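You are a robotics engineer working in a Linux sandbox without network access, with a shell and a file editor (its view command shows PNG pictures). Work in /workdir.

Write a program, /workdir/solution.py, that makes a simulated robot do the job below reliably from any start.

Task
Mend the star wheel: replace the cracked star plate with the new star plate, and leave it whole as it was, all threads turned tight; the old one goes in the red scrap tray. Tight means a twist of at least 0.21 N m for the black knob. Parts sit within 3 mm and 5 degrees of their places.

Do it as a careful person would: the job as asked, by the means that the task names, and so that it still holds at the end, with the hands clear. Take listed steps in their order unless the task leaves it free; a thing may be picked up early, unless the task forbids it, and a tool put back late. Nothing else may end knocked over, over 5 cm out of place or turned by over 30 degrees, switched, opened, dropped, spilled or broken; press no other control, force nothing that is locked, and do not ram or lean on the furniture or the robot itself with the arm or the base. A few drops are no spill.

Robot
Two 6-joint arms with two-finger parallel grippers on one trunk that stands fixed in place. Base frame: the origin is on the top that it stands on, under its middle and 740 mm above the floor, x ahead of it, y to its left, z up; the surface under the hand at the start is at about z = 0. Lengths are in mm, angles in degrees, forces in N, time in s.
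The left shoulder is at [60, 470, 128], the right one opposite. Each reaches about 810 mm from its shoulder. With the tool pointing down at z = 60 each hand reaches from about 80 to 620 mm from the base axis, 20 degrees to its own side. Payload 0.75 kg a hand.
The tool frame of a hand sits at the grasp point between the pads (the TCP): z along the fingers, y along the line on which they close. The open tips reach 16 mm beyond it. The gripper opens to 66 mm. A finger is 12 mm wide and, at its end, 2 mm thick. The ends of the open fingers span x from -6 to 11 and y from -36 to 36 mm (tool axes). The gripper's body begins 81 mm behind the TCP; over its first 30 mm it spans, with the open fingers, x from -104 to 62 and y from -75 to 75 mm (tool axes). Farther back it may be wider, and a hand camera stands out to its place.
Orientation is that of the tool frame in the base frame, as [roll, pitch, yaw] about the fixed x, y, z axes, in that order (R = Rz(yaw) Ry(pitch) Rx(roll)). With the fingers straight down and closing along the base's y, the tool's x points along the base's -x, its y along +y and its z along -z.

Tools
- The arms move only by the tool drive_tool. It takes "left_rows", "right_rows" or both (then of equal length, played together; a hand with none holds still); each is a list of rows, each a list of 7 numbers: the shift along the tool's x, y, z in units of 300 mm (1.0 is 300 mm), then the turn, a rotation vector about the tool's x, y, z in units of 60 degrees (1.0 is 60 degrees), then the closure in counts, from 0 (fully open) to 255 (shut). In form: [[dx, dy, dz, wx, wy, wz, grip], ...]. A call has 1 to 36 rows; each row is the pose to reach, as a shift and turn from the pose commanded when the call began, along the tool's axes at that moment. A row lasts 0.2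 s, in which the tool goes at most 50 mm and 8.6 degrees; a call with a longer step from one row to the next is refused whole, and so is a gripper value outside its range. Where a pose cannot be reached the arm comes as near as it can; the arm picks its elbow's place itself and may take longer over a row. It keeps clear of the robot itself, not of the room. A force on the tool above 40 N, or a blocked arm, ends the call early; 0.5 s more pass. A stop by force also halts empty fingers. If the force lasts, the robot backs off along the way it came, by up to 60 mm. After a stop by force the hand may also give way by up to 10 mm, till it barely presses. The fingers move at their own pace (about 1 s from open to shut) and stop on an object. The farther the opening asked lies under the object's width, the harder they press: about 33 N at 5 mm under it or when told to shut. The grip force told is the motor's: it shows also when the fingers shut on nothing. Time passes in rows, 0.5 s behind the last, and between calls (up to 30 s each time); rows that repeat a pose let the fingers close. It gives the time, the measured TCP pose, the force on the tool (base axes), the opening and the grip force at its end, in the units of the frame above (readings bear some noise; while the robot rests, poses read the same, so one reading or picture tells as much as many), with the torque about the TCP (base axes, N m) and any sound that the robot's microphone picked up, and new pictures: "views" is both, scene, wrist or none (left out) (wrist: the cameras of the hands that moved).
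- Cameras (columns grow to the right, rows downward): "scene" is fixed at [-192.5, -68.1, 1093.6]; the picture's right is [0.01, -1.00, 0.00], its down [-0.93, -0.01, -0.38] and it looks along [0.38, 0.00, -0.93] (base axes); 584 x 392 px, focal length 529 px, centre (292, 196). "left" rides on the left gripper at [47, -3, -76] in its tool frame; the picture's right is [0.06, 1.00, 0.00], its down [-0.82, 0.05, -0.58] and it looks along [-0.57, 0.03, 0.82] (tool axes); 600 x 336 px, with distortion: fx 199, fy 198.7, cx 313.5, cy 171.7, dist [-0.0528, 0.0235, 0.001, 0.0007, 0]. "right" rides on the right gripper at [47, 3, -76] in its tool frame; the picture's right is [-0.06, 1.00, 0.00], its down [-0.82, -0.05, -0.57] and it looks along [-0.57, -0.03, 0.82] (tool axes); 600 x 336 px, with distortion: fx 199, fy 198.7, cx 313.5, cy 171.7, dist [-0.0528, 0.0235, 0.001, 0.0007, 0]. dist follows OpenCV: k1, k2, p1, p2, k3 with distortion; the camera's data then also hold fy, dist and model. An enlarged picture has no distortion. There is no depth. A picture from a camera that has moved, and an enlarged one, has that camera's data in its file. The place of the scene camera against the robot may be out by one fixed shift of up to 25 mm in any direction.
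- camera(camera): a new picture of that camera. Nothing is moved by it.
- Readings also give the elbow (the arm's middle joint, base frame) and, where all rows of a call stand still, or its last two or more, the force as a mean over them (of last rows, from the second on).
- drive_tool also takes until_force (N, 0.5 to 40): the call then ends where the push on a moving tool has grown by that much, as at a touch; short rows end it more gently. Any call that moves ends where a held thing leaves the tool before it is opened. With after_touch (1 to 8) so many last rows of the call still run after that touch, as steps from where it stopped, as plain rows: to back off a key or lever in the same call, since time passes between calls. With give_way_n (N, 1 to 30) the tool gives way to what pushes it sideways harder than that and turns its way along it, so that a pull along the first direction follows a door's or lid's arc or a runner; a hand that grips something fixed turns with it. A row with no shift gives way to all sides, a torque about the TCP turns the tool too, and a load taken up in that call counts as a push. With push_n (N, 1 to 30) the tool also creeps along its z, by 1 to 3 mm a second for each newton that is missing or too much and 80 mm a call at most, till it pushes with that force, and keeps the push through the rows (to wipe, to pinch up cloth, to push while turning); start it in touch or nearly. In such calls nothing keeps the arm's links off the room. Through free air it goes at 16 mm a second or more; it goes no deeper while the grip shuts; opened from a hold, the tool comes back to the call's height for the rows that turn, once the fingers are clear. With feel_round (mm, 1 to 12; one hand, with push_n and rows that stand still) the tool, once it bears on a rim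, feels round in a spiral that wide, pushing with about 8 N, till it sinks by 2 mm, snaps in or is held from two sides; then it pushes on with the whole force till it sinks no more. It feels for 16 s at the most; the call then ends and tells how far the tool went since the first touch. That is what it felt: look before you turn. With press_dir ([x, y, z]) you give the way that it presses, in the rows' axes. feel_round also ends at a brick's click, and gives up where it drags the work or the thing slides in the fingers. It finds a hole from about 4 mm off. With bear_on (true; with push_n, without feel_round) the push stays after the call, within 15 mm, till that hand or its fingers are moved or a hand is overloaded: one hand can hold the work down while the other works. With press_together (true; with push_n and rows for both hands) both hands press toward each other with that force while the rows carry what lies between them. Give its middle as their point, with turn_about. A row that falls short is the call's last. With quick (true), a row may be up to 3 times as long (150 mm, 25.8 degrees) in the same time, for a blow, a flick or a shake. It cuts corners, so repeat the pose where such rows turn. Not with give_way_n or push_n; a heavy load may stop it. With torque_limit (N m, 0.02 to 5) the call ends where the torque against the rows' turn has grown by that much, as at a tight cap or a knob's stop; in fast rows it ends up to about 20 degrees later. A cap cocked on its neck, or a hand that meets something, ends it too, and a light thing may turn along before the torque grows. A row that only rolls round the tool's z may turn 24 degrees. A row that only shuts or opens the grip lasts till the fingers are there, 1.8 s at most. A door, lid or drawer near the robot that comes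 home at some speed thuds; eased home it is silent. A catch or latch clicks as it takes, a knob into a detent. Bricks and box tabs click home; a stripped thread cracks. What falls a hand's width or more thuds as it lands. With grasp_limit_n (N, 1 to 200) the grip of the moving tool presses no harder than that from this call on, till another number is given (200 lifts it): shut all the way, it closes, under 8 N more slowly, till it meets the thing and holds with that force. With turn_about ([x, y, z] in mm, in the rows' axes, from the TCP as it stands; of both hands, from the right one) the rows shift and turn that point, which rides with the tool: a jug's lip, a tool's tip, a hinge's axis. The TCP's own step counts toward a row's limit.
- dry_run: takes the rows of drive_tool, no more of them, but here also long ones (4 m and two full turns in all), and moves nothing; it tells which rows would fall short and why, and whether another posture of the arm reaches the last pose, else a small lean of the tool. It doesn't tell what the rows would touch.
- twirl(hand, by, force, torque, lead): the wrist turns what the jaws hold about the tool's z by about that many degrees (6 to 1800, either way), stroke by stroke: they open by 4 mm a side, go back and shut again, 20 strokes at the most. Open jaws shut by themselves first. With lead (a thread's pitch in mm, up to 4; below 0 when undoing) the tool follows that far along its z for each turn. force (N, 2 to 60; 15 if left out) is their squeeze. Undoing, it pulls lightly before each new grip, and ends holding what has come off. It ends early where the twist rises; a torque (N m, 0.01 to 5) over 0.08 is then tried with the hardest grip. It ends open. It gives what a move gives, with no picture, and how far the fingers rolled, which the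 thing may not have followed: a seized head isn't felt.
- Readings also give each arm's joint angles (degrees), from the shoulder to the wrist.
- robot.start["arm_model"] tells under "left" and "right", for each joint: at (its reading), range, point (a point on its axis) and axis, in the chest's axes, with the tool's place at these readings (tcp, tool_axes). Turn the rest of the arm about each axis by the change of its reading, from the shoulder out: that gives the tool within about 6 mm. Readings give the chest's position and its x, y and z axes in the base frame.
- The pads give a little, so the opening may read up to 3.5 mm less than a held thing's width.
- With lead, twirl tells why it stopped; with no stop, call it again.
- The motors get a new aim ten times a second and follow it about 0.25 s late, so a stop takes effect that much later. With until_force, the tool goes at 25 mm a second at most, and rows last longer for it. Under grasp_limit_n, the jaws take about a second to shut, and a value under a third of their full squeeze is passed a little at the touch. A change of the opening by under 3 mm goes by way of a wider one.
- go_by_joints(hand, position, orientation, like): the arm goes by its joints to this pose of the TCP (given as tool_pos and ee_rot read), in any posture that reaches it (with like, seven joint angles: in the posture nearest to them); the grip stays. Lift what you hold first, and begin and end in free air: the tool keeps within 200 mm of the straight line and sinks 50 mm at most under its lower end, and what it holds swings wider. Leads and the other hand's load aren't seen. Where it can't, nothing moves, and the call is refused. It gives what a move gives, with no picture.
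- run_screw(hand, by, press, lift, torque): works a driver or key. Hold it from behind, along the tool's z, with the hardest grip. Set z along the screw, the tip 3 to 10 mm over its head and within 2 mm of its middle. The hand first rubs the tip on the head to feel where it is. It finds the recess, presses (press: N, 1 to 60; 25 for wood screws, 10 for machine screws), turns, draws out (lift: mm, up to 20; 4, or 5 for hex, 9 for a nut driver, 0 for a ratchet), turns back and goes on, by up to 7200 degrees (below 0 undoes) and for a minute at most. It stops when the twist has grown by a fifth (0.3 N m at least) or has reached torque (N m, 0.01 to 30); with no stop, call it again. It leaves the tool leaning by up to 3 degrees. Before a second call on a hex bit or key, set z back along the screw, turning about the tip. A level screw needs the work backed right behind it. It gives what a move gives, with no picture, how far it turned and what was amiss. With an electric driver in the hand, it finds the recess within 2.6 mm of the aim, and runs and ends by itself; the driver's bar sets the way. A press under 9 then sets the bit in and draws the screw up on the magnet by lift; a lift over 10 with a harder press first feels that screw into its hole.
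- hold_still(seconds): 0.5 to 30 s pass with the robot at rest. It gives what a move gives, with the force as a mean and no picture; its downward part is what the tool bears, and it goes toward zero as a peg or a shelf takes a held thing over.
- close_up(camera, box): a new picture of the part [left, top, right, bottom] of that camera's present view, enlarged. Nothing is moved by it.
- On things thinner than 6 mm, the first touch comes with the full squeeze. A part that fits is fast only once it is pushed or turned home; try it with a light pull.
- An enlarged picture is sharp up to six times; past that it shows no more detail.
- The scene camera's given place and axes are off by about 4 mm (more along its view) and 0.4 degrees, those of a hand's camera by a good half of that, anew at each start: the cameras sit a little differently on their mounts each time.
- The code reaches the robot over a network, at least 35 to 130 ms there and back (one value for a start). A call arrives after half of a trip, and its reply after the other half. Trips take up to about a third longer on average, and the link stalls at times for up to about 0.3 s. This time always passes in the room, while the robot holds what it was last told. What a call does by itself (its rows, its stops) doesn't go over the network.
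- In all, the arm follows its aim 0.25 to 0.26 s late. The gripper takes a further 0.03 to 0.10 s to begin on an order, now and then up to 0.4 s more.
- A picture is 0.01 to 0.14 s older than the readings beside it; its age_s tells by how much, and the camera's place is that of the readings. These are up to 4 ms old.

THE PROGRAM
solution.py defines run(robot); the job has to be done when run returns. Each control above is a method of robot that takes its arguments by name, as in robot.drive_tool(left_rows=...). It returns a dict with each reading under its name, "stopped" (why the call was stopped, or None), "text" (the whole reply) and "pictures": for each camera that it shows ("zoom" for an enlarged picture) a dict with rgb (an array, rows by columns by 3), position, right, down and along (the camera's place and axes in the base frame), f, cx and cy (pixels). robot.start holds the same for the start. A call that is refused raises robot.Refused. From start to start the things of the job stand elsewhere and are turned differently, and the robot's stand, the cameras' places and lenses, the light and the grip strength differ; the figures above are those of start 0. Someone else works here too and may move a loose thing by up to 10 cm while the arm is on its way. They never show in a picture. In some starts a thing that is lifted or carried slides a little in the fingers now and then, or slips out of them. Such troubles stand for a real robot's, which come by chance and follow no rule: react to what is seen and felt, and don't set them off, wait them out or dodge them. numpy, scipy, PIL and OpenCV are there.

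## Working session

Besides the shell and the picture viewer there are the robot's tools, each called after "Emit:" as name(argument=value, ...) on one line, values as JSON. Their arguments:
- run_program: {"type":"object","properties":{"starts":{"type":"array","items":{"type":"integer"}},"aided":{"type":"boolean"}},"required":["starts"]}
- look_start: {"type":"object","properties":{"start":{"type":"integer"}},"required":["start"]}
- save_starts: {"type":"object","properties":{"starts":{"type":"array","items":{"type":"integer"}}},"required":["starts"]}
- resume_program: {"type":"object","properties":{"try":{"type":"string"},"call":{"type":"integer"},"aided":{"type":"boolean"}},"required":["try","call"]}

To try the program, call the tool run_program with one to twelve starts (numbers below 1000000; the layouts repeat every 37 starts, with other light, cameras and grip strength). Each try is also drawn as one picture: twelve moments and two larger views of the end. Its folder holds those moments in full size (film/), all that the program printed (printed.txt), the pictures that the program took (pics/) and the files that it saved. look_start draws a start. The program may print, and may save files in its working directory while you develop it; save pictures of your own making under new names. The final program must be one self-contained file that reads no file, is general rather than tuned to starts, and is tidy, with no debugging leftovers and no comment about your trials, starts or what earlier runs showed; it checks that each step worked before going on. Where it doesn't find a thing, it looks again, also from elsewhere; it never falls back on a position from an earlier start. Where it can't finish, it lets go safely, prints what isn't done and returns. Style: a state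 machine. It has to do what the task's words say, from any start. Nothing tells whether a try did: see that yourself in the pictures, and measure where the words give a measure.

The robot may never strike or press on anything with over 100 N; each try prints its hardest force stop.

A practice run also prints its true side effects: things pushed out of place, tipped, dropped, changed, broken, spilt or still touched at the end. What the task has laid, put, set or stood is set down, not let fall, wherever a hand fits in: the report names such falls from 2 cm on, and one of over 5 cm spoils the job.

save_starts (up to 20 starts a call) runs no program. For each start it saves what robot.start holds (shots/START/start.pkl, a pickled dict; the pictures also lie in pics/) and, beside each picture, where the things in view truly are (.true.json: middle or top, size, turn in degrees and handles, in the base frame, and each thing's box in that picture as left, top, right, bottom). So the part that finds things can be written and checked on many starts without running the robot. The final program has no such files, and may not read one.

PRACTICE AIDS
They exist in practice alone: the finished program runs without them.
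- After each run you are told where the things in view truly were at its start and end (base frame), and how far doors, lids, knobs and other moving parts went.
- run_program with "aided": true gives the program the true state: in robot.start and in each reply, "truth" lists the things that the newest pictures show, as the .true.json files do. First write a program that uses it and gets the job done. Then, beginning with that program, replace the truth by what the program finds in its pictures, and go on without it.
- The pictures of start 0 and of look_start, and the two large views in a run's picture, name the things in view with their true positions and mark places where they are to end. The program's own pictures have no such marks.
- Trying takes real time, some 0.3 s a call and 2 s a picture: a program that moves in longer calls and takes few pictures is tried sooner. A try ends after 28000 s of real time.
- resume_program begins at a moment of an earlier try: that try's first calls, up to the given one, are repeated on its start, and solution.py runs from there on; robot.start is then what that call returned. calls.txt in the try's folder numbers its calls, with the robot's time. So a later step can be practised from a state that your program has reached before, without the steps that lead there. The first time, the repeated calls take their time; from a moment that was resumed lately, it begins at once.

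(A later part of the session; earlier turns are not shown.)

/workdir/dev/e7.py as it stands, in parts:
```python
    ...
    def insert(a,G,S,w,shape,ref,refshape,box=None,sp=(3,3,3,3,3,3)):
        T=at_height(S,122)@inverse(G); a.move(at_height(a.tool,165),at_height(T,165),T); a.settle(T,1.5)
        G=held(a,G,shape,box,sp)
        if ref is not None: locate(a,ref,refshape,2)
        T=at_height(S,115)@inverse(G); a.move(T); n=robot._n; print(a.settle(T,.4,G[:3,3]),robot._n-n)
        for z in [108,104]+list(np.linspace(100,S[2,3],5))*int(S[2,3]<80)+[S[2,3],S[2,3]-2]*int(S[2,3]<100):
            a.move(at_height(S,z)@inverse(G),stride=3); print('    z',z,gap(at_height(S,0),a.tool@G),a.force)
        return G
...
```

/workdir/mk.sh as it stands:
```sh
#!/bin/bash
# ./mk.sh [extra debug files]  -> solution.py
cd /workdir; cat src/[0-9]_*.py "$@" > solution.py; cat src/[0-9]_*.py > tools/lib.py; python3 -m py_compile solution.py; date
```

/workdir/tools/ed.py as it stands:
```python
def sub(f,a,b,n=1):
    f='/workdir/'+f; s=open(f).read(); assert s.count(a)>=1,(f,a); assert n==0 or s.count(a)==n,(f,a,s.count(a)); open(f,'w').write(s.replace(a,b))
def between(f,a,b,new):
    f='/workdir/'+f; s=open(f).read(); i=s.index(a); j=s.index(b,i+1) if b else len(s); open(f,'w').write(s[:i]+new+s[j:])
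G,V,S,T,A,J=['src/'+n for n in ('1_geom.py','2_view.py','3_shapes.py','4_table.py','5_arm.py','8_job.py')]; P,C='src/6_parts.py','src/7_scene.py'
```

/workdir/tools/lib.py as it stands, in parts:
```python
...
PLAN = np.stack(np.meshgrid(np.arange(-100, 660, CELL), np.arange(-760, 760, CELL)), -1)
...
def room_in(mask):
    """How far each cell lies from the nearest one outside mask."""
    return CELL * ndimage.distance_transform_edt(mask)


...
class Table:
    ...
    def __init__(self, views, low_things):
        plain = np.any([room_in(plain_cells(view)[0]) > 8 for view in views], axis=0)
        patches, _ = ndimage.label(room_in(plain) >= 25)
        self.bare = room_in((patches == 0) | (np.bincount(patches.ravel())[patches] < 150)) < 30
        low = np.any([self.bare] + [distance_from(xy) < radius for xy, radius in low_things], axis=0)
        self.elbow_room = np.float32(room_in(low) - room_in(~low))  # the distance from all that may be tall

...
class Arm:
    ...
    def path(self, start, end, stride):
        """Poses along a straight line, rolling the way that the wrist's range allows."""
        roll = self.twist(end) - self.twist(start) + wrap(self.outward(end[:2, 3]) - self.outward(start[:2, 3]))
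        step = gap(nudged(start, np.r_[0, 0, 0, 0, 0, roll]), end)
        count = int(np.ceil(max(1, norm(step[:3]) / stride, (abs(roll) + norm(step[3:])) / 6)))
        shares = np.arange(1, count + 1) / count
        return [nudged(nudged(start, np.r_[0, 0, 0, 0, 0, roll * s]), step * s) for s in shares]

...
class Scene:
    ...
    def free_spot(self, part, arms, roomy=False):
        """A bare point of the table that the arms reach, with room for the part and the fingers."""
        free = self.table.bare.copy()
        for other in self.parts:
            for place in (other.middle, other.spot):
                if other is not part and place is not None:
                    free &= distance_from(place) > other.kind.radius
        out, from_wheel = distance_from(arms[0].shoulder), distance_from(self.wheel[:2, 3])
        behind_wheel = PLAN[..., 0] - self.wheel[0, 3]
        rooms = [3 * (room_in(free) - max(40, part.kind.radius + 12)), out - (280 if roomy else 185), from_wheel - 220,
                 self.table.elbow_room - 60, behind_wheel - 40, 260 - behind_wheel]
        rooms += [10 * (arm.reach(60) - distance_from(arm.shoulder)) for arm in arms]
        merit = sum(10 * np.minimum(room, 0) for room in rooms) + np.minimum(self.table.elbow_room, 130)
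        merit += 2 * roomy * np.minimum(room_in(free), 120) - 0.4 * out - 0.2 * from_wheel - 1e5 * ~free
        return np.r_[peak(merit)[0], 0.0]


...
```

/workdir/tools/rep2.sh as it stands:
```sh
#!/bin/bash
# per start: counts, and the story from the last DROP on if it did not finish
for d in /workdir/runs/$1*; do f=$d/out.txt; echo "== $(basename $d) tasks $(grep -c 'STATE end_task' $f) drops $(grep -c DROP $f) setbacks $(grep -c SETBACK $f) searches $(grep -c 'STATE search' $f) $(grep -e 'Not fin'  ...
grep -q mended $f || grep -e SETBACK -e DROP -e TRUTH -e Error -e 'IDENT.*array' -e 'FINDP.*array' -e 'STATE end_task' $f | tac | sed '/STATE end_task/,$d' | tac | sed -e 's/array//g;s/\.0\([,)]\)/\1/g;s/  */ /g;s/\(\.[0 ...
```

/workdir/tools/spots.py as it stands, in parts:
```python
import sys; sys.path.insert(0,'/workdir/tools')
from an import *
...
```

```bash
cd /workdir && cat > /tmp/e.py <<'EOF'
import sys; sys.path.insert(0,'/workdir/tools')
from ed import *
sub(T,'''        self.bare = room_in((patches == 0) | (np.bincount(patches.ravel())[patches] < 150)) < 30
''','''        wide = (patches > 0) & (np.bincount(patches.ravel())[patches] >= 150)
        near = np.isin(patches, patches[PLAN[..., 0] < 290])  # farther out, a plain patch may be a thing's side
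        self.bare = room_in(~(wide & near)) < 30
''')
sub(C,'self.table.elbow_room - 60, behind_wheel','self.table.elbow_room - (110 if roomy else 60), behind_wheel')
EOF
python3 /tmp/e.py; ./mk.sh dev/dbg2.py; python3 tools/spots.py 020_start7 020_start5 020_start0 020_start12 020_start1 020_start10 020_start13 020_start20
```

```text
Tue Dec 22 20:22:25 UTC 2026
020_start7 [113.18 277.58  24.  ] 0.84 [[109.0, 277.0, 29.0]]
[(-1, 0), (-1, 0), (-1, 0), (-2, -5), (-1, -12), (-1, -1), (-1, 0)]
020_start5 [167.09 215.58  24.  ] 0.88 [[166.0, 215.0, 29.0]]
[(-1, -1), (-1, -1), (-1, -1), (-2, -5), (-1, 0), (-1, 0), (-1, 0)]
020_start0 [245.41 314.51  24.  ] 0.8 [[247.0, 314.0, 29.0]]
[(-1, -1), (-1, 0), (-1, 0), (-2, -7), (-1, 0), (-1, -7), (-1, -1)]
020_start12 [231.72 346.26  24.  ] 0.73 [[231.0, 347.0, 29.0]]
[(-1, -11), (-1, -27), (-1, -2), (-2, -5), (-1, -9), (-1, -31), (-1, -6)]
020_start1 [224.88 218.22  24.  ] 0.84 [[226.0, 215.0, 29.0]]
[(-1, 0), (-1, 0), (-1, 0), (-2, -6), (-1, 0), (-1, -1), (-1, 0)]
020_start10 [ 31.39 250.17  24.  ] 0.69 [[29.0, 248.0, 29.0]]
[(-12, -1), (-1, -1), (-1, -1), (-2, -6), (-11, -1), (-1, 0), (-1, -1)]
020_start13 [253.53 340.16  24.  ] 0.83 [[253.0, 343.0, 29.0]]
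[(-1, 0), (-1, 0), (-1, -1), (-2, -5), (-1, 0), (-1, 0), (-1, 0)]
020_start20 [224.15 220.56  24.  ] 0.81 [[220.0, 221.0, 29.0]]
[(-12, 0), (-1, 0), (-1, 0), (-2, -4), (-11, -1), (-1, 0), (-1, 0)]
```

View /tmp/a.png

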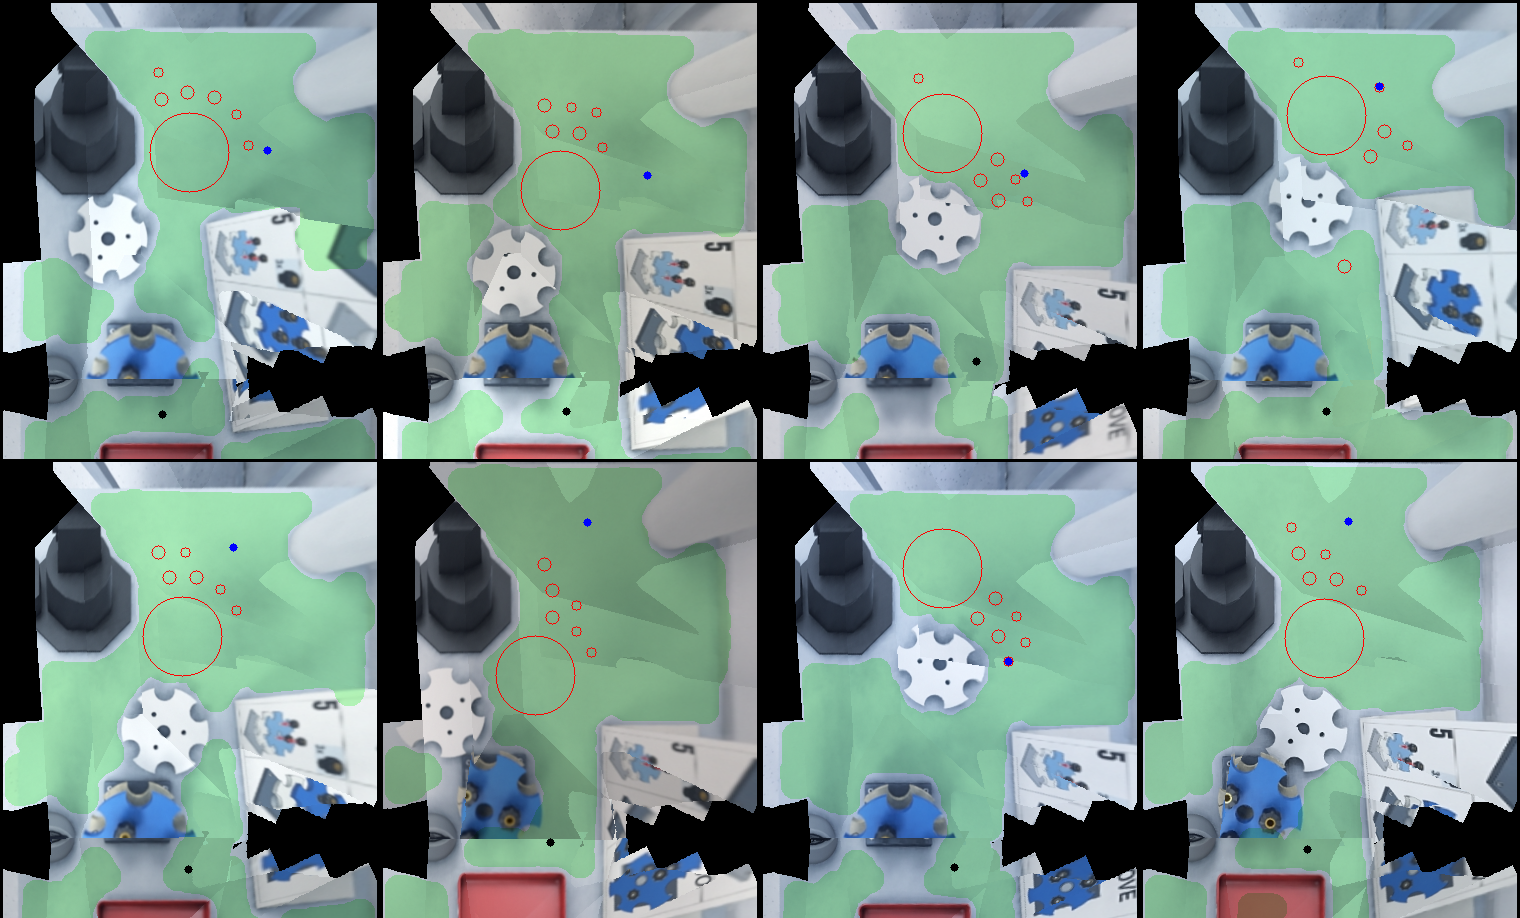

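Emit:
run_program(starts=[9,11,14,15,16,17,18,19,21,22,23,43], aided=true)

```text
start 9: the program ran to its end; ended at 1315 s after 936 calls; force stops 0; side effects: none; picture: runs/028_start9/film.png
truly, at the start (base frame, mm): new star plate middle [190.0, 224.0, 29.0], turned -42.0 degrees; blue star plate middle [175.0, 50.0, 97.0], turned -90.0 degrees; black knob middle [211.0, 50.0, 113.0], turned -90.0 degrees; black knob middle [157.0, 81.0, 113.0], turned -90.0 degrees; black knob middle [157.0, 19.0, 113.0], turned -90.0 degrees; cracked star plate middle [175.0, 50.0, 55.0], turned -90.0 degrees; red scrap tray top [205.0, -240.0, 4.0], turned 180.0 degrees; star wheel leaflet middle [469.0, -1.0, 133.0], turned -99.0 degrees; plate stand middle [190.0, 224.0, 12.0], turned -62.0 degrees; red scrap tray middle [205.0, -240.0, 14.0], turned -90.0 degrees
truly, at the end (base frame, mm): new star plate middle [176.0, 49.0, 55.0], turned -90.0 degrees; blue star plate middle [175.0, 50.0, 97.0], turned -91.0 degrees; black knob middle [211.0, 50.0, 113.0], turned -27.0 degrees; black knob middle [157.0, 81.0, 113.0], turned -6.0 degrees; black knob middle [157.0, 19.0, 113.0], turned -12.0 degrees; cracked star plate middle [207.0, -239.0, 9.0], turned -90.0 degrees; red scrap tray top [205.0, -240.0, 4.0], turned 180.0 degrees; paper towel roll middle [535.0, 580.0, 115.0], turned -90.0 degrees; red scrap tray middle [205.0, -240.0, 14.0], turned -90.0 degrees; masking tape middle [535.0, -450.0, 13.0], turned -90.0 degrees; plate stand middle [190.0, 224.0, 12.0], turned -62.0 degrees

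start 11: the program ran to its end; ended at 1292 s after 932 calls; force stops 0; side effects: none; picture: runs/028_start11/film.png
truly, at the start (base frame, mm): new star plate middle [121.0, 266.0, 29.0], turned -50.0 degrees; blue star plate middle [175.0, 50.0, 97.0], turned -90.0 degrees; black knob middle [211.0, 50.0, 113.0], turned -90.0 degrees; black knob middle [157.0, 81.0, 113.0], turned -90.0 degrees; black knob middle [157.0, 19.0, 113.0], turned -90.0 degrees; cracked star plate middle [175.0, 50.0, 55.0], turned -90.0 degrees; red scrap tray top [205.0, -240.0, 4.0], turned 180.0 degrees; star wheel leaflet middle [434.0, -8.0, 133.0], turned -93.0 degrees; plate stand middle [121.0, 266.0, 12.0], turned -70.0 degrees; red scrap tray middle [205.0, -240.0, 14.0], turned -90.0 degrees
truly, at the end (base frame, mm): new star plate middle [175.0, 49.0, 55.0], turned -90.0 degrees; blue star plate middle [175.0, 49.0, 97.0], turned -90.0 degrees; black knob middle [211.0, 50.0, 113.0], turned 1.0 degrees; black knob middle [157.0, 81.0, 113.0], turned 10.0 degrees; black knob middle [157.0, 19.0, 113.0], turned 2.0 degrees; cracked star plate middle [204.0, -236.0, 9.0], turned -150.0 degrees; red scrap tray top [205.0, -240.0, 4.0], turned 180.0 degrees; red scrap tray middle [205.0, -240.0, 14.0], turned -90.0 degrees; masking tape middle [535.0, -450.0, 13.0], turned -90.0 degrees; plate stand middle [121.0, 266.0, 12.0], turned -70.0 degrees

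start 14: the program ran to its end; ended at 1333 s after 1012 calls; force stops 0; side effects: none; picture: runs/028_start14/film.png
truly, at the start (base frame, mm): new star plate middle [253.0, 204.0, 29.0], turned -40.0 degrees; blue star plate middle [175.0, 50.0, 97.0], turned -90.0 degrees; black knob middle [211.0, 50.0, 113.0], turned -90.0 degrees; black knob middle [157.0, 81.0, 113.0], turned -90.0 degrees; black knob middle [157.0, 19.0, 113.0], turned -90.0 degrees; cracked star plate middle [175.0, 50.0, 55.0], turned -90.0 degrees; red scrap tray top [205.0, -240.0, 4.0], turned 180.0 degrees; plate stand middle [253.0, 204.0, 12.0], turned -60.0 degrees; star wheel leaflet middle [516.0, 73.0, 133.0], turned -89.0 degrees; red scrap tray middle [205.0, -240.0, 14.0], turned -90.0 degrees
truly, at the end (base frame, mm): new star plate middle [175.0, 49.0, 55.0], turned -90.0 degrees; blue star plate middle [175.0, 50.0, 97.0], turned -90.0 degrees; black knob middle [211.0, 50.0, 113.0], turned -128.0 degrees; black knob middle [157.0, 81.0, 113.0], turned -8.0 degrees; black knob middle [157.0, 19.0, 113.0], turned -12.0 degrees; cracked star plate middle [205.0, -244.0, 9.0], turned -91.0 degrees; red scrap tray top [205.0, -240.0, 4.0], turned 180.0 degrees; red scrap tray middle [205.0, -240.0, 14.0], turned -90.0 degrees; masking tape middle [535.0, -450.0, 13.0], turned -90.0 degrees; plate stand middle [253.0, 204.0, 12.0], turned -60.0 degrees

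start 15: the program ran to its end; ended at 1265 s after 945 calls; force stops 0; side effects: none; picture: runs/028_start15/film.png
truly, at the start (base frame, mm): new star plate middle [189.0, 272.0, 29.0], turned -96.0 degrees; blue star plate middle [125.0, 100.0, 97.0], turned -90.0 degrees; black knob middle [161.0, 100.0, 113.0], turned -90.0 degrees; black knob middle [107.0, 131.0, 113.0], turned -90.0 degrees; black knob middle [107.0, 69.0, 113.0], turned -90.0 degrees; cracked star plate middle [125.0, 100.0, 55.0], turned -90.0 degrees; red scrap tray top [155.0, -190.0, 4.0], turned -180.0 degrees; plate stand middle [189.0, 272.0, 12.0], turned -116.0 degrees; masking tape middle [485.0, -400.0, 13.0], turned -90.0 degrees; paper towel roll middle [485.0, 630.0, 115.0], turned -90.0 degrees; star wheel leaflet middle [447.0, 29.0, 133.0], turned -97.0 degrees; parts bin middle [445.0, -770.0, 63.0], turned -90.0 degrees; red scrap tray middle [155.0, -190.0, 14.0], turned -90.0 degrees
truly, at the end (base frame, mm): new star plate middle [125.0, 99.0, 55.0], turned -90.0 degrees; blue star plate middle [125.0, 99.0, 97.0], turned -90.0 degrees; black knob middle [161.0, 100.0, 113.0], turned 2.0 degrees; black knob middle [107.0, 131.0, 113.0], turned -14.0 degrees; black knob middle [107.0, 69.0, 113.0], turned -16.0 degrees; cracked star plate middle [157.0, -191.0, 9.0], turned -135.0 degrees; red scrap tray top [155.0, -190.0, 4.0], turned 180.0 degrees; paper towel roll middle [485.0, 630.0, 115.0], turned -90.0 degrees; masking tape middle [485.0, -400.0, 13.0], turned -90.0 degrees; plate stand middle [189.0, 272.0, 12.0], turned -116.0 degrees; red scrap tray middle [155.0, -190.0, 14.0], turned -90.0 degrees; parts bin middle [445.0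, -770.0, 63.0], turned -90.0 degrees

start 16: the program ran to its end; ended at 1471 s after 1077 calls; force stops 0; side effects: none; picture: runs/028_start16/film.png
truly, at the start (base frame, mm): new star plate middle [199.0, 287.0, 29.0], turned -46.0 degrees; blue star plate middle [175.0, 50.0, 97.0], turned -90.0 degrees; black knob middle [211.0, 50.0, 113.0], turned -90.0 degrees; black knob middle [157.0, 81.0, 113.0], turned -90.0 degrees; black knob middle [157.0, 19.0, 113.0], turned -90.0 degrees; cracked star plate middle [175.0, 50.0, 55.0], turned -90.0 degrees; red scrap tray top [205.0, -240.0, 4.0], turned 180.0 degrees; star wheel leaflet middle [489.0, 92.0, 133.0], turned -85.0 degrees; plate stand middle [199.0, 287.0, 12.0], turned -66.0 degrees; red scrap tray middle [205.0, -240.0, 14.0], turned -90.0 degrees; paper towel roll middle [535.0, 580.0, 115.0], turned -90.0 degrees
truly, at the end (base frame, mm): new star plate middle [176.0, 49.0, 55.0], turned -90.0 degrees; blue star plate middle [176.0, 50.0, 97.0], turned 150.0 degrees; black knob middle [211.0, 50.0, 113.0], turned -123.0 degrees; black knob middle [157.0, 81.0, 113.0], turned -6.0 degrees; black knob middle [157.0, 19.0, 113.0], turned -1.0 degrees; cracked star plate middle [205.0, -239.0, 9.0], turned -90.0 degrees; red scrap tray top [205.0, -240.0, 4.0], turned 180.0 degrees; paper towel roll middle [535.0, 580.0, 115.0], turned -90.0 degrees; plate stand middle [199.0, 287.0, 12.0], turned -66.0 degrees; red scrap tray middle [205.0, -240.0, 14.0], turned -90.0 degrees; masking tape middle [535.0, -450.0, 13.0], turned -90.0 degrees

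start 17: the program ran to its end; ended at 1392 s after 1012 calls; force stops 0; side effects: none; picture: runs/028_start17/film.png
truly, at the start (base frame, mm): new star plate middle [181.0, 219.0, 29.0], turned -106.0 degrees; blue star plate middle [175.0, 50.0, 97.0], turned -90.0 degrees; black knob middle [211.0, 50.0, 113.0], turned -90.0 degrees; black knob middle [157.0, 81.0, 113.0], turned -90.0 degrees; black knob middle [157.0, 19.0, 113.0], turned -90.0 degrees; cracked star plate middle [175.0, 50.0, 55.0], turned -90.0 degrees; red scrap tray top [205.0, -240.0, 4.0], turned 180.0 degrees; star wheel leaflet middle [438.0, 113.0, 133.0], turned -81.0 degrees; plate stand middle [181.0, 219.0, 12.0], turned -126.0 degrees; red scrap tray middle [205.0, -240.0, 14.0], turned -90.0 degrees
truly, at the end (base frame, mm): new star plate middle [176.0, 49.0, 55.0], turned -90.0 degrees; blue star plate middle [175.0, 50.0, 97.0], turned -91.0 degrees; spacer middle [158.0, 81.0, 76.0], turned -38.0 degrees; black knob middle [211.0, 50.0, 113.0], turned -22.0 degrees; black knob middle [157.0, 81.0, 113.0], turned -5.0 degrees; black knob middle [157.0, 19.0, 113.0], turned 3.0 degrees; cracked star plate middle [205.0, -241.0, 9.0], turned -149.0 degrees; red scrap tray top [205.0, -240.0, 4.0], turned 180.0 degrees; red scrap tray middle [205.0, -240.0, 14.0], turned -90.0 degrees; masking tape middle [535.0, -450.0, 13.0], turned -90.0 degrees; plate stand middle [181.0, 219.0, 12.0], turned -126.0 degrees; star wheel leaflet middle [438.0, 113.0, 133.0], turned -81.0 degrees

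start 18: the program ran to its end; ended at 1371 s after 969 calls; force stops 0; side effects: none; picture: runs/028_start18/film.png
truly, at the start (base frame, mm): new star plate middle [247.0, 324.0, 29.0], turned -44.0 degrees; blue star plate middle [175.0, 50.0, 97.0], turned -90.0 degrees; black knob middle [211.0, 50.0, 113.0], turned -90.0 degrees; black knob middle [157.0, 81.0, 113.0], turned -90.0 degrees; black knob middle [157.0, 19.0, 113.0], turned -90.0 degrees; cracked star plate middle [175.0, 50.0, 55.0], turned -90.0 degrees; red scrap tray top [205.0, -240.0, 4.0], turned 180.0 degrees; plate stand middle [247.0, 324.0, 12.0], turned -64.0 degrees; star wheel leaflet middle [503.0, 38.0, 133.0], turned -86.0 degrees; red scrap tray middle [205.0, -240.0, 14.0], turned -90.0 degrees; paper towel roll middle [535.0, 580.0, 115.0], turned -90.0 degrees
truly, at the end (base frame, mm): new star plate middle [176.0, 50.0, 55.0], turned -90.0 degrees; blue star plate middle [175.0, 50.0, 97.0], turned -90.0 degrees; spacer middle [157.0, 81.0, 76.0], turned -79.0 degrees; black knob middle [211.0, 50.0, 113.0], turned 13.0 degrees; black knob middle [157.0, 81.0, 113.0], turned -56.0 degrees; black knob middle [157.0, 19.0, 113.0], turned -35.0 degrees; cracked star plate middle [206.0, -241.0, 9.0], turned -89.0 degrees; red scrap tray top [205.0, -240.0, 4.0], turned 180.0 degrees; plate stand middle [247.0, 324.0, 12.0], turned -64.0 degrees; paper towel roll middle [535.0, 580.0, 115.0], turned -90.0 degrees; red scrap tray middle [205.0, -240.0, 14.0], turned -90.0 degrees; masking tape middle [535.0, -450.0, 13.0], turned -90.0 degrees

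start 19: the program ran to its end; ended at 1346 s after 948 calls; force stops 0; side effects: none; picture: runs/028_start19/film.png
truly, at the start (base frame, mm): new star plate middle [226.0, 247.0, 29.0], turned -73.0 degrees; blue star plate middle [175.0, 100.0, 97.0], turned -90.0 degrees; black knob middle [211.0, 100.0, 113.0], turned -90.0 degrees; black knob middle [157.0, 131.0, 113.0], turned -90.0 degrees; black knob middle [157.0, 69.0, 113.0], turned -90.0 degrees; cracked star plate middle [175.0, 100.0, 55.0], turned -90.0 degrees; red scrap tray top [205.0, -190.0, 4.0], turned -180.0 degrees; plate stand middle [226.0, 247.0, 12.0], turned -93.0 degrees; star wheel leaflet middle [481.0, 204.0, 133.0], turned -97.0 degrees; masking tape middle [535.0, -400.0, 13.0], turned -90.0 degrees; paper towel roll middle [535.0, 630.0, 115.0], turned -90.0 degrees; red scrap tray middle [205.0, -190.0, 14.0], turned -90.0 degrees
truly, at the end (base frame, mm): new star plate middle [175.0, 99.0, 55.0], turned -90.0 degrees; blue star plate middle [175.0, 100.0, 97.0], turned -90.0 degrees; black knob middle [211.0, 100.0, 113.0], turned 4.0 degrees; black knob middle [157.0, 131.0, 113.0], turned -8.0 degrees; black knob middle [157.0, 69.0, 113.0], turned 5.0 degrees; cracked star plate middle [201.0, -191.0, 9.0], turned -90.0 degrees; red scrap tray top [205.0, -190.0, 4.0], turned -180.0 degrees; paper towel roll middle [535.0, 630.0, 115.0], turned -90.0 degrees; plate stand middle [226.0, 247.0, 12.0], turned -93.0 degrees; masking tape middle [535.0, -400.0, 13.0], turned -90.0 degrees; star wheel leaflet middle [481.0, 204.0, 133.0], turned -97.0 degrees; red scrap tray middle [205.0, -190.0, 14.0], turned -90.0 degrees; parts bin middle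 [495.0, -770.0, 63.0], turned -90.0 degrees

start 21: the program ran to its end; ended at 1299 s after 926 calls; force stops 0; side effects: none; picture: runs/028_start21/film.png
truly, at the start (base frame, mm): new star plate middle [60.0, 258.0, 29.0], turned -108.0 degrees; blue star plate middle [125.0, 100.0, 97.0], turned -90.0 degrees; black knob middle [161.0, 100.0, 113.0], turned -90.0 degrees; black knob middle [107.0, 131.0, 113.0], turned -90.0 degrees; black knob middle [107.0, 69.0, 113.0], turned -90.0 degrees; cracked star plate middle [125.0, 100.0, 55.0], turned -90.0 degrees; red scrap tray top [155.0, -190.0, 4.0], turned -180.0 degrees; star wheel leaflet middle [428.0, 70.0, 133.0], turned -87.0 degrees; plate stand middle [60.0, 258.0, 12.0], turned -128.0 degrees; masking tape middle [485.0, -400.0, 13.0], turned -90.0 degrees; paper towel roll middle [485.0, 630.0, 115.0], turned -90.0 degrees; parts bin middle [445.0, -770.0, 63.0], turned -90.0 degrees; red scrap tray middle [155.0, -190.0, 14.0], turned -90.0 degrees
truly, at the end (base frame, mm): new star plate middle [125.0, 99.0, 55.0], turned -90.0 degrees; blue star plate middle [125.0, 100.0, 97.0], turned -91.0 degrees; black knob middle [161.0, 100.0, 113.0], turned -57.0 degrees; black knob middle [107.0, 131.0, 113.0], turned -43.0 degrees; black knob middle [107.0, 69.0, 113.0], turned -17.0 degrees; cracked star plate middle [155.0, -189.0, 9.0], turned -135.0 degrees; red scrap tray top [155.0, -190.0, 4.0], turned -180.0 degrees; masking tape middle [485.0, -400.0, 13.0], turned -90.0 degrees; plate stand middle [60.0, 258.0, 12.0], turned -128.0 degrees; red scrap tray middle [155.0, -190.0, 14.0], turned -90.0 degrees; parts bin middle [445.0, -770.0, 63.0],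 turned -90.0 degrees

start 22: the program ran to its end; ended at 1283 s after 968 calls; force stops 0; side effects: none; picture: runs/028_start22/film.png
truly, at the start (base frame, mm): new star plate middle [134.0, 273.0, 29.0], turned -77.0 degrees; blue star plate middle [175.0, 50.0, 97.0], turned -90.0 degrees; black knob middle [211.0, 50.0, 113.0], turned -90.0 degrees; black knob middle [157.0, 81.0, 113.0], turned -90.0 degrees; black knob middle [157.0, 19.0, 113.0], turned -90.0 degrees; cracked star plate middle [175.0, 50.0, 55.0], turned -90.0 degrees; red scrap tray top [205.0, -240.0, 4.0], turned -180.0 degrees; plate stand middle [134.0, 273.0, 12.0], turned -97.0 degrees; star wheel leaflet middle [471.0, -3.0, 133.0], turned -102.0 degrees; paper towel roll middle [535.0, 580.0, 115.0], turned -90.0 degrees; masking tape middle [535.0, -450.0, 13.0], turned -90.0 degrees; red scrap tray middle [205.0, -240.0, 14.0], turned -90.0 degrees
truly, at the end (base frame, mm): new star plate middle [175.0, 51.0, 55.0], turned -90.0 degrees; blue star plate middle [175.0, 49.0, 97.0], turned -90.0 degrees; black knob middle [211.0, 50.0, 113.0], turned 7.0 degrees; black knob middle [157.0, 81.0, 113.0], turned -5.0 degrees; black knob middle [157.0, 19.0, 113.0], turned -6.0 degrees; cracked star plate middle [206.0, -241.0, 9.0], turned -150.0 degrees; red scrap tray top [205.0, -240.0, 4.0], turned 180.0 degrees; paper towel roll middle [535.0, 580.0, 115.0], turned -90.0 degrees; masking tape middle [535.0, -450.0, 13.0], turned -90.0 degrees; red scrap tray middle [205.0, -240.0, 14.0], turned -90.0 degrees; plate stand middle [134.0, 273.0, 12.0], turned -97.0 degrees

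start 23: the program ran to its end; ended at 1294 s after 933 calls; force stops 0; side effects: none; picture: runs/028_start23/film.png
truly, at the start (base frame, mm): new star plate middle [190.0, 212.0, 29.0], turned -106.0 degrees; blue star plate middle [175.0, 50.0, 97.0], turned -90.0 degrees; black knob middle [211.0, 50.0, 113.0], turned -90.0 degrees; black knob middle [157.0, 81.0, 113.0], turned -90.0 degrees; black knob middle [157.0, 19.0, 113.0], turned -90.0 degrees; cracked star plate middle [175.0, 50.0, 55.0], turned -90.0 degrees; red scrap tray top [205.0, -240.0, 4.0], turned 180.0 degrees; star wheel leaflet middle [486.0, 126.0, 133.0], turned -85.0 degrees; plate stand middle [190.0, 212.0, 12.0], turned -126.0 degrees; red scrap tray middle [205.0, -240.0, 14.0], turned -90.0 degrees; paper towel roll middle [535.0, 580.0, 115.0], turned -90.0 degrees
truly, at the end (base frame, mm): new star plate middle [176.0, 49.0, 55.0], turned -90.0 degrees; blue star plate middle [175.0, 50.0, 97.0], turned -90.0 degrees; black knob middle [211.0, 50.0, 113.0], turned -31.0 degrees; black knob middle [157.0, 81.0, 113.0], turned -2.0 degrees; black knob middle [157.0, 19.0, 113.0], turned -11.0 degrees; cracked star plate middle [206.0, -235.0, 9.0], turned -90.0 degrees; red scrap tray top [205.0, -240.0, 4.0], turned 180.0 degrees; paper towel roll middle [535.0, 580.0, 115.0], turned -90.0 degrees; red scrap tray middle [205.0, -240.0, 14.0], turned -90.0 degrees; masking tape middle [535.0, -450.0, 13.0], turned -90.0 degrees; plate stand middle [190.0, 212.0, 12.0], turned -126.0 degrees; star wheel leaflet middle [486.0, 126.0, 133.0], turned -85.0 degrees

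start 43: the program ran to its end; ended at 1458 s after 1010 calls; force stops 0; side effects: none; picture: runs/028_start43/film.png
truly, at the start (base frame, mm): new star plate middle [254.0, 282.0, 29.0], turned -94.0 degrees; blue star plate middle [175.0, 50.0, 97.0], turned -90.0 degrees; black knob middle [211.0, 50.0, 113.0], turned -90.0 degrees; black knob middle [157.0, 81.0, 113.0], turned -90.0 degrees; black knob middle [157.0, 19.0, 113.0], turned -90.0 degrees; cracked star plate middle [175.0, 50.0, 55.0], turned -90.0 degrees; red scrap tray top [205.0, -240.0, 4.0], turned -180.0 degrees; plate stand middle [254.0, 282.0, 12.0], turned -114.0 degrees; star wheel leaflet middle [446.0, -50.0, 133.0], turned -94.0 degrees; masking tape middle [535.0, -450.0, 13.0], turned -90.0 degrees; red scrap tray middle [205.0, -240.0, 14.0], turned -90.0 degrees
truly, at the end (base frame, mm): new star plate middle [176.0, 50.0, 55.0], turned -90.0 degrees; blue star plate middle [175.0, 51.0, 97.0], turned 150.0 degrees; black knob middle [211.0, 50.0, 113.0], turned -30.0 degrees; black knob middle [157.0, 81.0, 113.0], turned 6.0 degrees; black knob middle [157.0, 19.0, 113.0], turned -11.0 degrees; cracked star plate middle [205.0, -243.0, 9.0], turned -89.0 degrees; red scrap tray top [205.0, -240.0, 4.0], turned 180.0 degrees; plate stand middle [254.0, 282.0, 12.0], turned -114.0 degrees; paper towel roll middle [535.0, 580.0, 115.0], turned -90.0 degrees; red scrap tray middle [205.0, -240.0, 14.0], turned -90.0 degrees; masking tape middle [535.0, -450.0, 13.0], turned -90.0 degrees
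```

```bash
cd /workdir; cp -r src src_028; tools/rep2.sh 028; for s in 14 16 43 18; do echo == $s; grep -e SETBACK -e TRUTH -e 'IDENT.*array' -e 'FINDP.*array' runs/028_start$s/out.txt | cut -c1-170; done; ls runs/028_start14 | head -30; cat runs/028_start14/printed.txt | head
```

```text
== 028_start11 tasks 17 drops 0 setbacks 0 searches 1 The star wheel is mended, and the cracked plate is in the sc
== 028_start14 tasks 17 drops 0 setbacks 2 searches 1 The star wheel is mended, and the cracked plate is in the sc
== 028_start15 tasks 17 drops 0 setbacks 0 searches 0 The star wheel is mended, and the cracked plate is in the sc
== 028_start16 tasks 17 drops 0 setbacks 3 searches 3 The star wheel is mended, and the cracked plate is in the sc
== 028_start17 tasks 17 drops 0 setbacks 3 searches 1 The star wheel is mended, and the cracked plate is in the sc
== 028_start18 tasks 17 drops 0 setbacks 3 searches 1 The star wheel is mended, and the cracked plate is in the sc
== 028_start19 tasks 17 drops 0 setbacks 0 searches 1 The star wheel is mended, and the cracked plate is in the sc
== 028_start21 tasks 17 drops 0 setbacks 0 searches 0 The star wheel is mended, and the cracked plate is in the sc
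== 028_start22 tasks 17 drops 0 setbacks 0 searches 1 The star wheel is mended, and the cracked plate is in the sc
== 028_start23 tasks 17 drops 0 setbacks 0 searches 1 The star wheel is mended, and the cracked plate is in the sc
== 028_start43 tasks 17 drops 0 setbacks 1 searches 1 The star wheel is mended, and the cracked plate is in the sc
== 028_start9 tasks 17 drops 0 setbacks 0 searches 0 The star wheel is mended, and the cracked plate is in the sc
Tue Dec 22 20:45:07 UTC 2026
== 14
SETBACK 323 the hand fell short ['lay', 'set_down', 'let_go']
   TRUTH blue plate {(258.0, 380.0, 5.0): 0} last [258. 384.   5.]
    FINDP 90 [258. 384.] (array([255.74, 387.83,   4.3 ]), 1) 0.2
SETBACK 529 stopped in row 7 (left hand): the force on the tool changed by as much as w ['mount', 'touch_down', 'move']
== 16
SETBACK 118 stopped in row 29 (left hand): the held thing left the tool; the commanded  ['lay', 'set_down', 'travel']
   TRUTH knob {(422.0, 434.0, 11.0): 0} last [417.55 434.41  54.8 ]
    IDENT 41 [418. 438.   0.] (array([417.89, 436.6 ,   7.45]), 0) 1.1
SETBACK 297 stopped in row 30 (left hand): the held thing left the tool; the commanded  ['lay', 'set_down', 'travel']
   TRUTH knob {(256.0, 654.0, 13.0): 61} last [360.8  578.92  77.71]
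    IDENT 88 [252. 654.   0.] (array([250.48, 654.46,  12.83]), 60) 1.3
SETBACK 672 the hand fell short ['pick', 'move', 'follow']
   TRUTH blue plate {(268.0, 510.0, 5.0): 0} last [264.13 510.41   3.1 ]
    FINDP 183 [264. 510.] (array([263.64, 512.04,   3.85]), 1) 0.2
== 43
SETBACK 606 the hand fell short ['pick', 'move', 'follow']
   TRUTH blue plate {(266.0, 463.0, 5.0): 0} last [269.08 464.63   4.91]
    FINDP 164 [270. 464.] (array([268.88, 464.19,   4.71]), 0) 0.2
== 18
SETBACK 304 the hand fell short ['lay', 'set_down', 'touch_down']
SETBACK 313 the hand fell short ['lay', 'set_down', 'touch_down']
SETBACK 475 the new plate is not to be seen in the hand ['lift', 'sight_load']
   TRUTH new plate {(246.0, 325.0, 29.0): 0} last [248.34 323.64  55.24]
    FINDP 138 [248. 324.] (array([249.26, 328.29,  31.58]), 1) 0.2
calls.txt
film
film.png
log.pkl
out.txt
pics
printed.txt
solution.py
state_135.z
state_214.z
state_293.z
state_328.z
state_331.z
state_360.z
state_389.z
state_417.z
state_451.z
state_493.z
state_51.z
state_550.z
state_588.z
state_623.z
state_655.z
state_689.z
state_732.z
state_829.z
state_912.z
```

```bash
cd /workdir && for a in 14:323 16:672 43:606 18:304 ; do s=${a%:*}; n=${a#*:}; echo == $a; grep -B7 "SETBACK $n" runs/028_start$s/out.txt | grep -v seek | cut -c1-330 | tail -5; done; echo; grep -e SETBACK -e TRUTH runs/028_start17/out.txt | cut -c1-150; for s in 11 19 22 23; do grep -B3 TRUTH runs/028_start$s/out.txt | cut -c1-170; done
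```

```text
== 14:323
      . 321 466.4 l [223.08 436.23  20.56] tw -49 ln 4.0 w 37.3 F [2.0, 0.7, 7.3] 0.0
      . 322 468.1 l [223.08 436.33  20.66] tw -49 ln 4.0 w 52.6 F [0.2, 0.2, -0.5] 0.01
      . 323 468.9 l [221.23 436.82  25.7 ] tw -49 ln 3.9 w 52.4 F [1.6, -0.5, -5.3] 0.07
   !! 323 468.9 left [221.23 436.82  25.7 ] 52.4 ["left hand out of reach, approached as far as the arm can: row 1 (row 1: the arm would meet the robot's body; s"]
SETBACK 323 the hand fell short ['lay', 'set_down', 'let_go']
== 16:672
      . 668 923.1 l [148.9  103.38 151.45] tw 17 ln 0.1 w 52.0 F [0.2, -1.1, 2.0] 0.01
      . 670 928.6 l [209.34 536.54  68.93] tw -54 ln 1.8 w 52.0 F [0.1, 0.3, 1.6] -0.02
      . 672 929.6 l [206.32 535.52  54.48] tw -54 ln 2.4 w 52.0 F [0.6, -0.2, 2.8] 0.06
   !! 672 929.6 left [206.32 535.52  54.48] 52.0 ["left hand out of reach, approached as far as the arm can: row 2 (row 2: the arm would meet the robot's body; s"]
SETBACK 672 the hand fell short ['pick', 'move', 'follow']
== 43:606
      . 602 871.3 l [149.67 104.43 150.77] tw 16 ln 0.4 w 51.9 F [-0.9, -2.3, 1.6] -0.04
      . 604 876.8 l [222.43 503.32  69.23] tw -57 ln 1.6 w 51.9 F [0.1, 0.3, 3.4] -0.01
      . 606 878.0 l [218.97 504.04  45.77] tw -57 ln 1.8 w 51.9 F [-0.3, 1.2, 2.4] 0.03
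   !! 606 878.0 left [218.97 504.04  45.77] 51.9 ["left hand out of reach, approached as far as the arm can: row 2 (row 2: the arm would meet the robot's body; s"]
SETBACK 606 the hand fell short ['pick', 'move', 'follow']
== 18:304
      . 302 463.2 l [216.87 526.42  54.  ] tw -50 ln 1.1 w 37.7 F [-0.1, 0.3, 1.6] 0.05
      . 303 464.2 l [218.72 529.05  52.63] tw -51 ln 0.4 w 37.7 F [1.4, 0.4, -0.3] -0.01
      . 304 465.6 l [216.3  527.1   40.76] tw -50 ln 1.4 w 37.7 F [1.0, 0.8, 0.7] -0.03
   !! 304 465.6 left [216.3  527.1   40.76] 37.7 ["left hand out of reach, approached as far as the arm can: row 3 (row 3: the arm would meet the robot's body; s"]
SETBACK 304 the hand fell short ['lay', 'set_down', 'touch_down']

SETBACK 483 stopped in row 5 (left hand): the force on the tool changed by as much as w ['mount', 'touch_down', 'move']
SETBACK 497 stopped in row 5 (left hand): the force on the tool changed by as much as w ['mount', 'touch_down', 'move']
SETBACK 514 stopped in row 5 (left hand): the force on the tool changed by as much as w ['mount', 'touch_down', 'move']
   TRUTH new plate {(183.0, 217.0, 29.0): 0} last [180.36 220.48  29.  ]
      . 501 730.1 l [295.81 508.98  54.29] tw 21 ln 0.8 w 41.6 F [0.4, 1.2, 3.5] 0.02
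    seek 139 sight_part spacer_shape 0.06 [ 3.31 -1.06  0.39  0.06  0.01  0.02] -> [297.71 507.61  -0.83] 0.6
STATE search 502 spacer to the wheel  
   TRUTH spacer {(351.0, 546.0, 16.0): 0} last [294.37 508.53  14.78]
      . 832 1183.1 l [273.71 564.27  80.75] tw -9 ln 1.5 w 42.3 F [1.0, 0.5, 1.4] 0.0
    seek 211 sight_part knob_shape 0.01 [  2.   -11.     0.14   0.11   0.02   0.01] -> [276.41 557.71  -1.16] 0.2
STATE search 833 knob to the wheel  
   TRUTH knob {(267.0, 498.0, 11.0): 0} last [274.39 568.7    9.7 ]
      . 556 765.5 l [287.67 536.4   56.64] tw -1 ln 0.3 w 41.4 F [0.4, 0.5, -3.7] 0.03
    seek 147 sight_part spacer_shape 0.01 [-0.09  0.27  0.07  0.    0.02  0.  ] -> [285.63 536.23  -0.85] 0.2
STATE search 557 spacer to the wheel  
   TRUTH spacer {(364.0, 494.0, 16.0): 0, (217.0, 579.0, 16.0): 0} last [285.74 535.93  15.08]
      . 527 763.7 l [270.74 570.97  90.99] tw -11 ln 1.7 w 41.7 F [0.3, 0.6, 2.2] -0.03
    seek 146 sight_part spacer_shape 0.06 [11.38  9.14  0.94 -0.03  0.06  0.02] -> [282.49 584.     1.25] 0.3
STATE search 528 spacer to the wheel  
   TRUTH spacer {(309.0, 611.0, 16.0): 0} last [271.06 574.77  16.31]
```

```bash
cd /workdir && grep -B14 "SETBACK 475" runs/028_start18/out.txt | cut -c1-170; echo; grep -B10 -A6 "SETBACK 529" runs/028_start14/out.txt | cut -c1-170
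```

```text
    seek 137 sight_load shape 0.17 [ 6.17  7.29  0.86  0.06  0.34 -0.34] -> [-56.65   6.81  11.86] 6.4
    seek 137 sight_load shape 0.4 [ 6.63  3.65  2.12 -0.56  1.04  2.13] -> [-51.66   3.17  27.98] 8.4
    seek 137 sight_load shape 0.26 [-0.14  0.53  0.21  0.96 -1.1   0.58] -> [-63.83   0.06   3.47] 14.8
    seek 137 sight_load shape 0.38 [ 3.98  2.03  2.65 -1.16 -4.17 -0.49] -> [-50.72   1.55  35.43] 10.2
    seek 137 sight_load shape 0.29 [-0.38 -0.36 -0.29 -0.68  0.77  0.5 ] -> [-63.98  -0.84  -4.82] 20.0
    seek 137 sight_load shape 0.27 [ 1.95  1.86  0.34  0.57  1.32 -0.49] -> [-48.35   1.38  39.53] 22.6
    seek 137 sight_load shape 0.26 [-0.5   0.05  0.66  1.   -2.2   1.17] -> [-63.08  -0.43 -11.59] 29.9
    seek 137 sight_load shape 0.31 [ 6.47  8.21 -0.29 -1.15 -1.07 -0.38] -> [-38.68   7.74  44.75] 27.2
    seek 137 sight_load shape 0.26 [-2.6   0.57  1.25  0.25  0.29 -0.71] -> [-63.23   0.09 -18.54] 34.4
    seek 137 sight_load shape 0.31 [ 0.41  1.89 -2.39 -0.88 -0.62 -0.49] -> [-38.91   1.42  47.82] 34.7
    seek 137 sight_load shape 0.25 [ 6.07  3.87  0.4  -0.18  1.89  0.88] -> [-51.7    3.4  -26.62] 39.8
    seek 137 sight_load shape 0.29 [-0.77 -1.24 -1.3   0.57 -1.29 -1.43] -> [-33.69  -1.71  53.32] 41.0
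    seek 137 sight_load shape 0.31 [ 1.55  0.12 -1.15 -0.66  0.7   0.36] -> [-52.49  -0.36 -35.02] 48.0
    seek 137 sight_load shape 0.24 [ 2.24  1.62 -0.18  1.15  0.32  0.53] -> [-23.77   1.14  58.04] 49.6
SETBACK 475 the new plate is not to be seen in the hand ['lift', 'sight_load']

      . 523 722.3 l [204.52 103.56 143.07] tw -51 ln 0.5 w 37.6 F [-0.5, 0.9, -5.1] 0.01
    seek 143 sight_load shape 0.98 [-0.03 -0.03 -0.11 -0.11 -0.13  0.01] -> [-60.63  -0.1   18.52] 0.2
      . 525 723.1 l [203.86 103.74 134.09] tw -52 ln 0.5 w 37.6 F [0.2, -0.2, 1.1] -0.04
      . 526 724.0 l [204.65 103.24 133.27] tw -51 ln 0.4 w 37.6 F [-0.9, 1.1, 0.2] -0.02
      . 527 725.4 l [204.46 102.82 123.05] tw -51 ln 0.1 w 37.6 F [-0.8, 0.9, 4.1] -0.14
    seek 144 sight_load shape 0.6 [ 6.7  -0.12  1.69 -0.8   3.7  -0.1 ] -> [-53.93  -0.22  20.2 ] 3.5
    seek 144 sight_load shape 0.29 [ 3.09 -0.22 -0.   -0.41  0.33  0.52] -> [-59.35  -0.32  10.98] 6.9
    seek 144 sight_load shape 0.96 [-2.06  0.12 -1.24 -0.54 -4.18 -0.  ] -> [-59.98   0.02  24.53] 2.6
      . 529 727.5 l [203.76 103.74 110.23] tw -51 ln 1.5 w 37.5 F [-0.8, 0.1, -4.0] 0.02
   !! 529 727.5 left [203.76 103.74 110.23] 37.5 ['stopped in row 7 (left hand): the force on the tool changed by as much as was asked; the commanded pose now li']
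SETBACK 529 stopped in row 7 (left hand): the force on the tool changed by as much as w ['mount', 'touch_down', 'move']
STATE recover 529 new plate to the wheel  
      . 530 728.5 l [203.29 103.94 111.66] tw -51 ln 1.3 w 37.5 F [-0.7, 0.6, -1.9] -0.03
      . 531 729.2 l [203.11 104.23 113.28] tw -51 ln 1.2 w 37.4 F [-1.6, 2.1, -3.1] 0.02
      . 532 730.0 l [203.34 104.51 115.69] tw -51 ln 1.1 w 37.4 F [-2.2, 3.3, -2.6] 0.01
STATE lift 532 new plate to the wheel  
      . 533 732.4 l [205.08 104.98 148.46] tw -51 ln 1.9 w 37.4 F [1.1, -1.4, -5.5] 0.0
```

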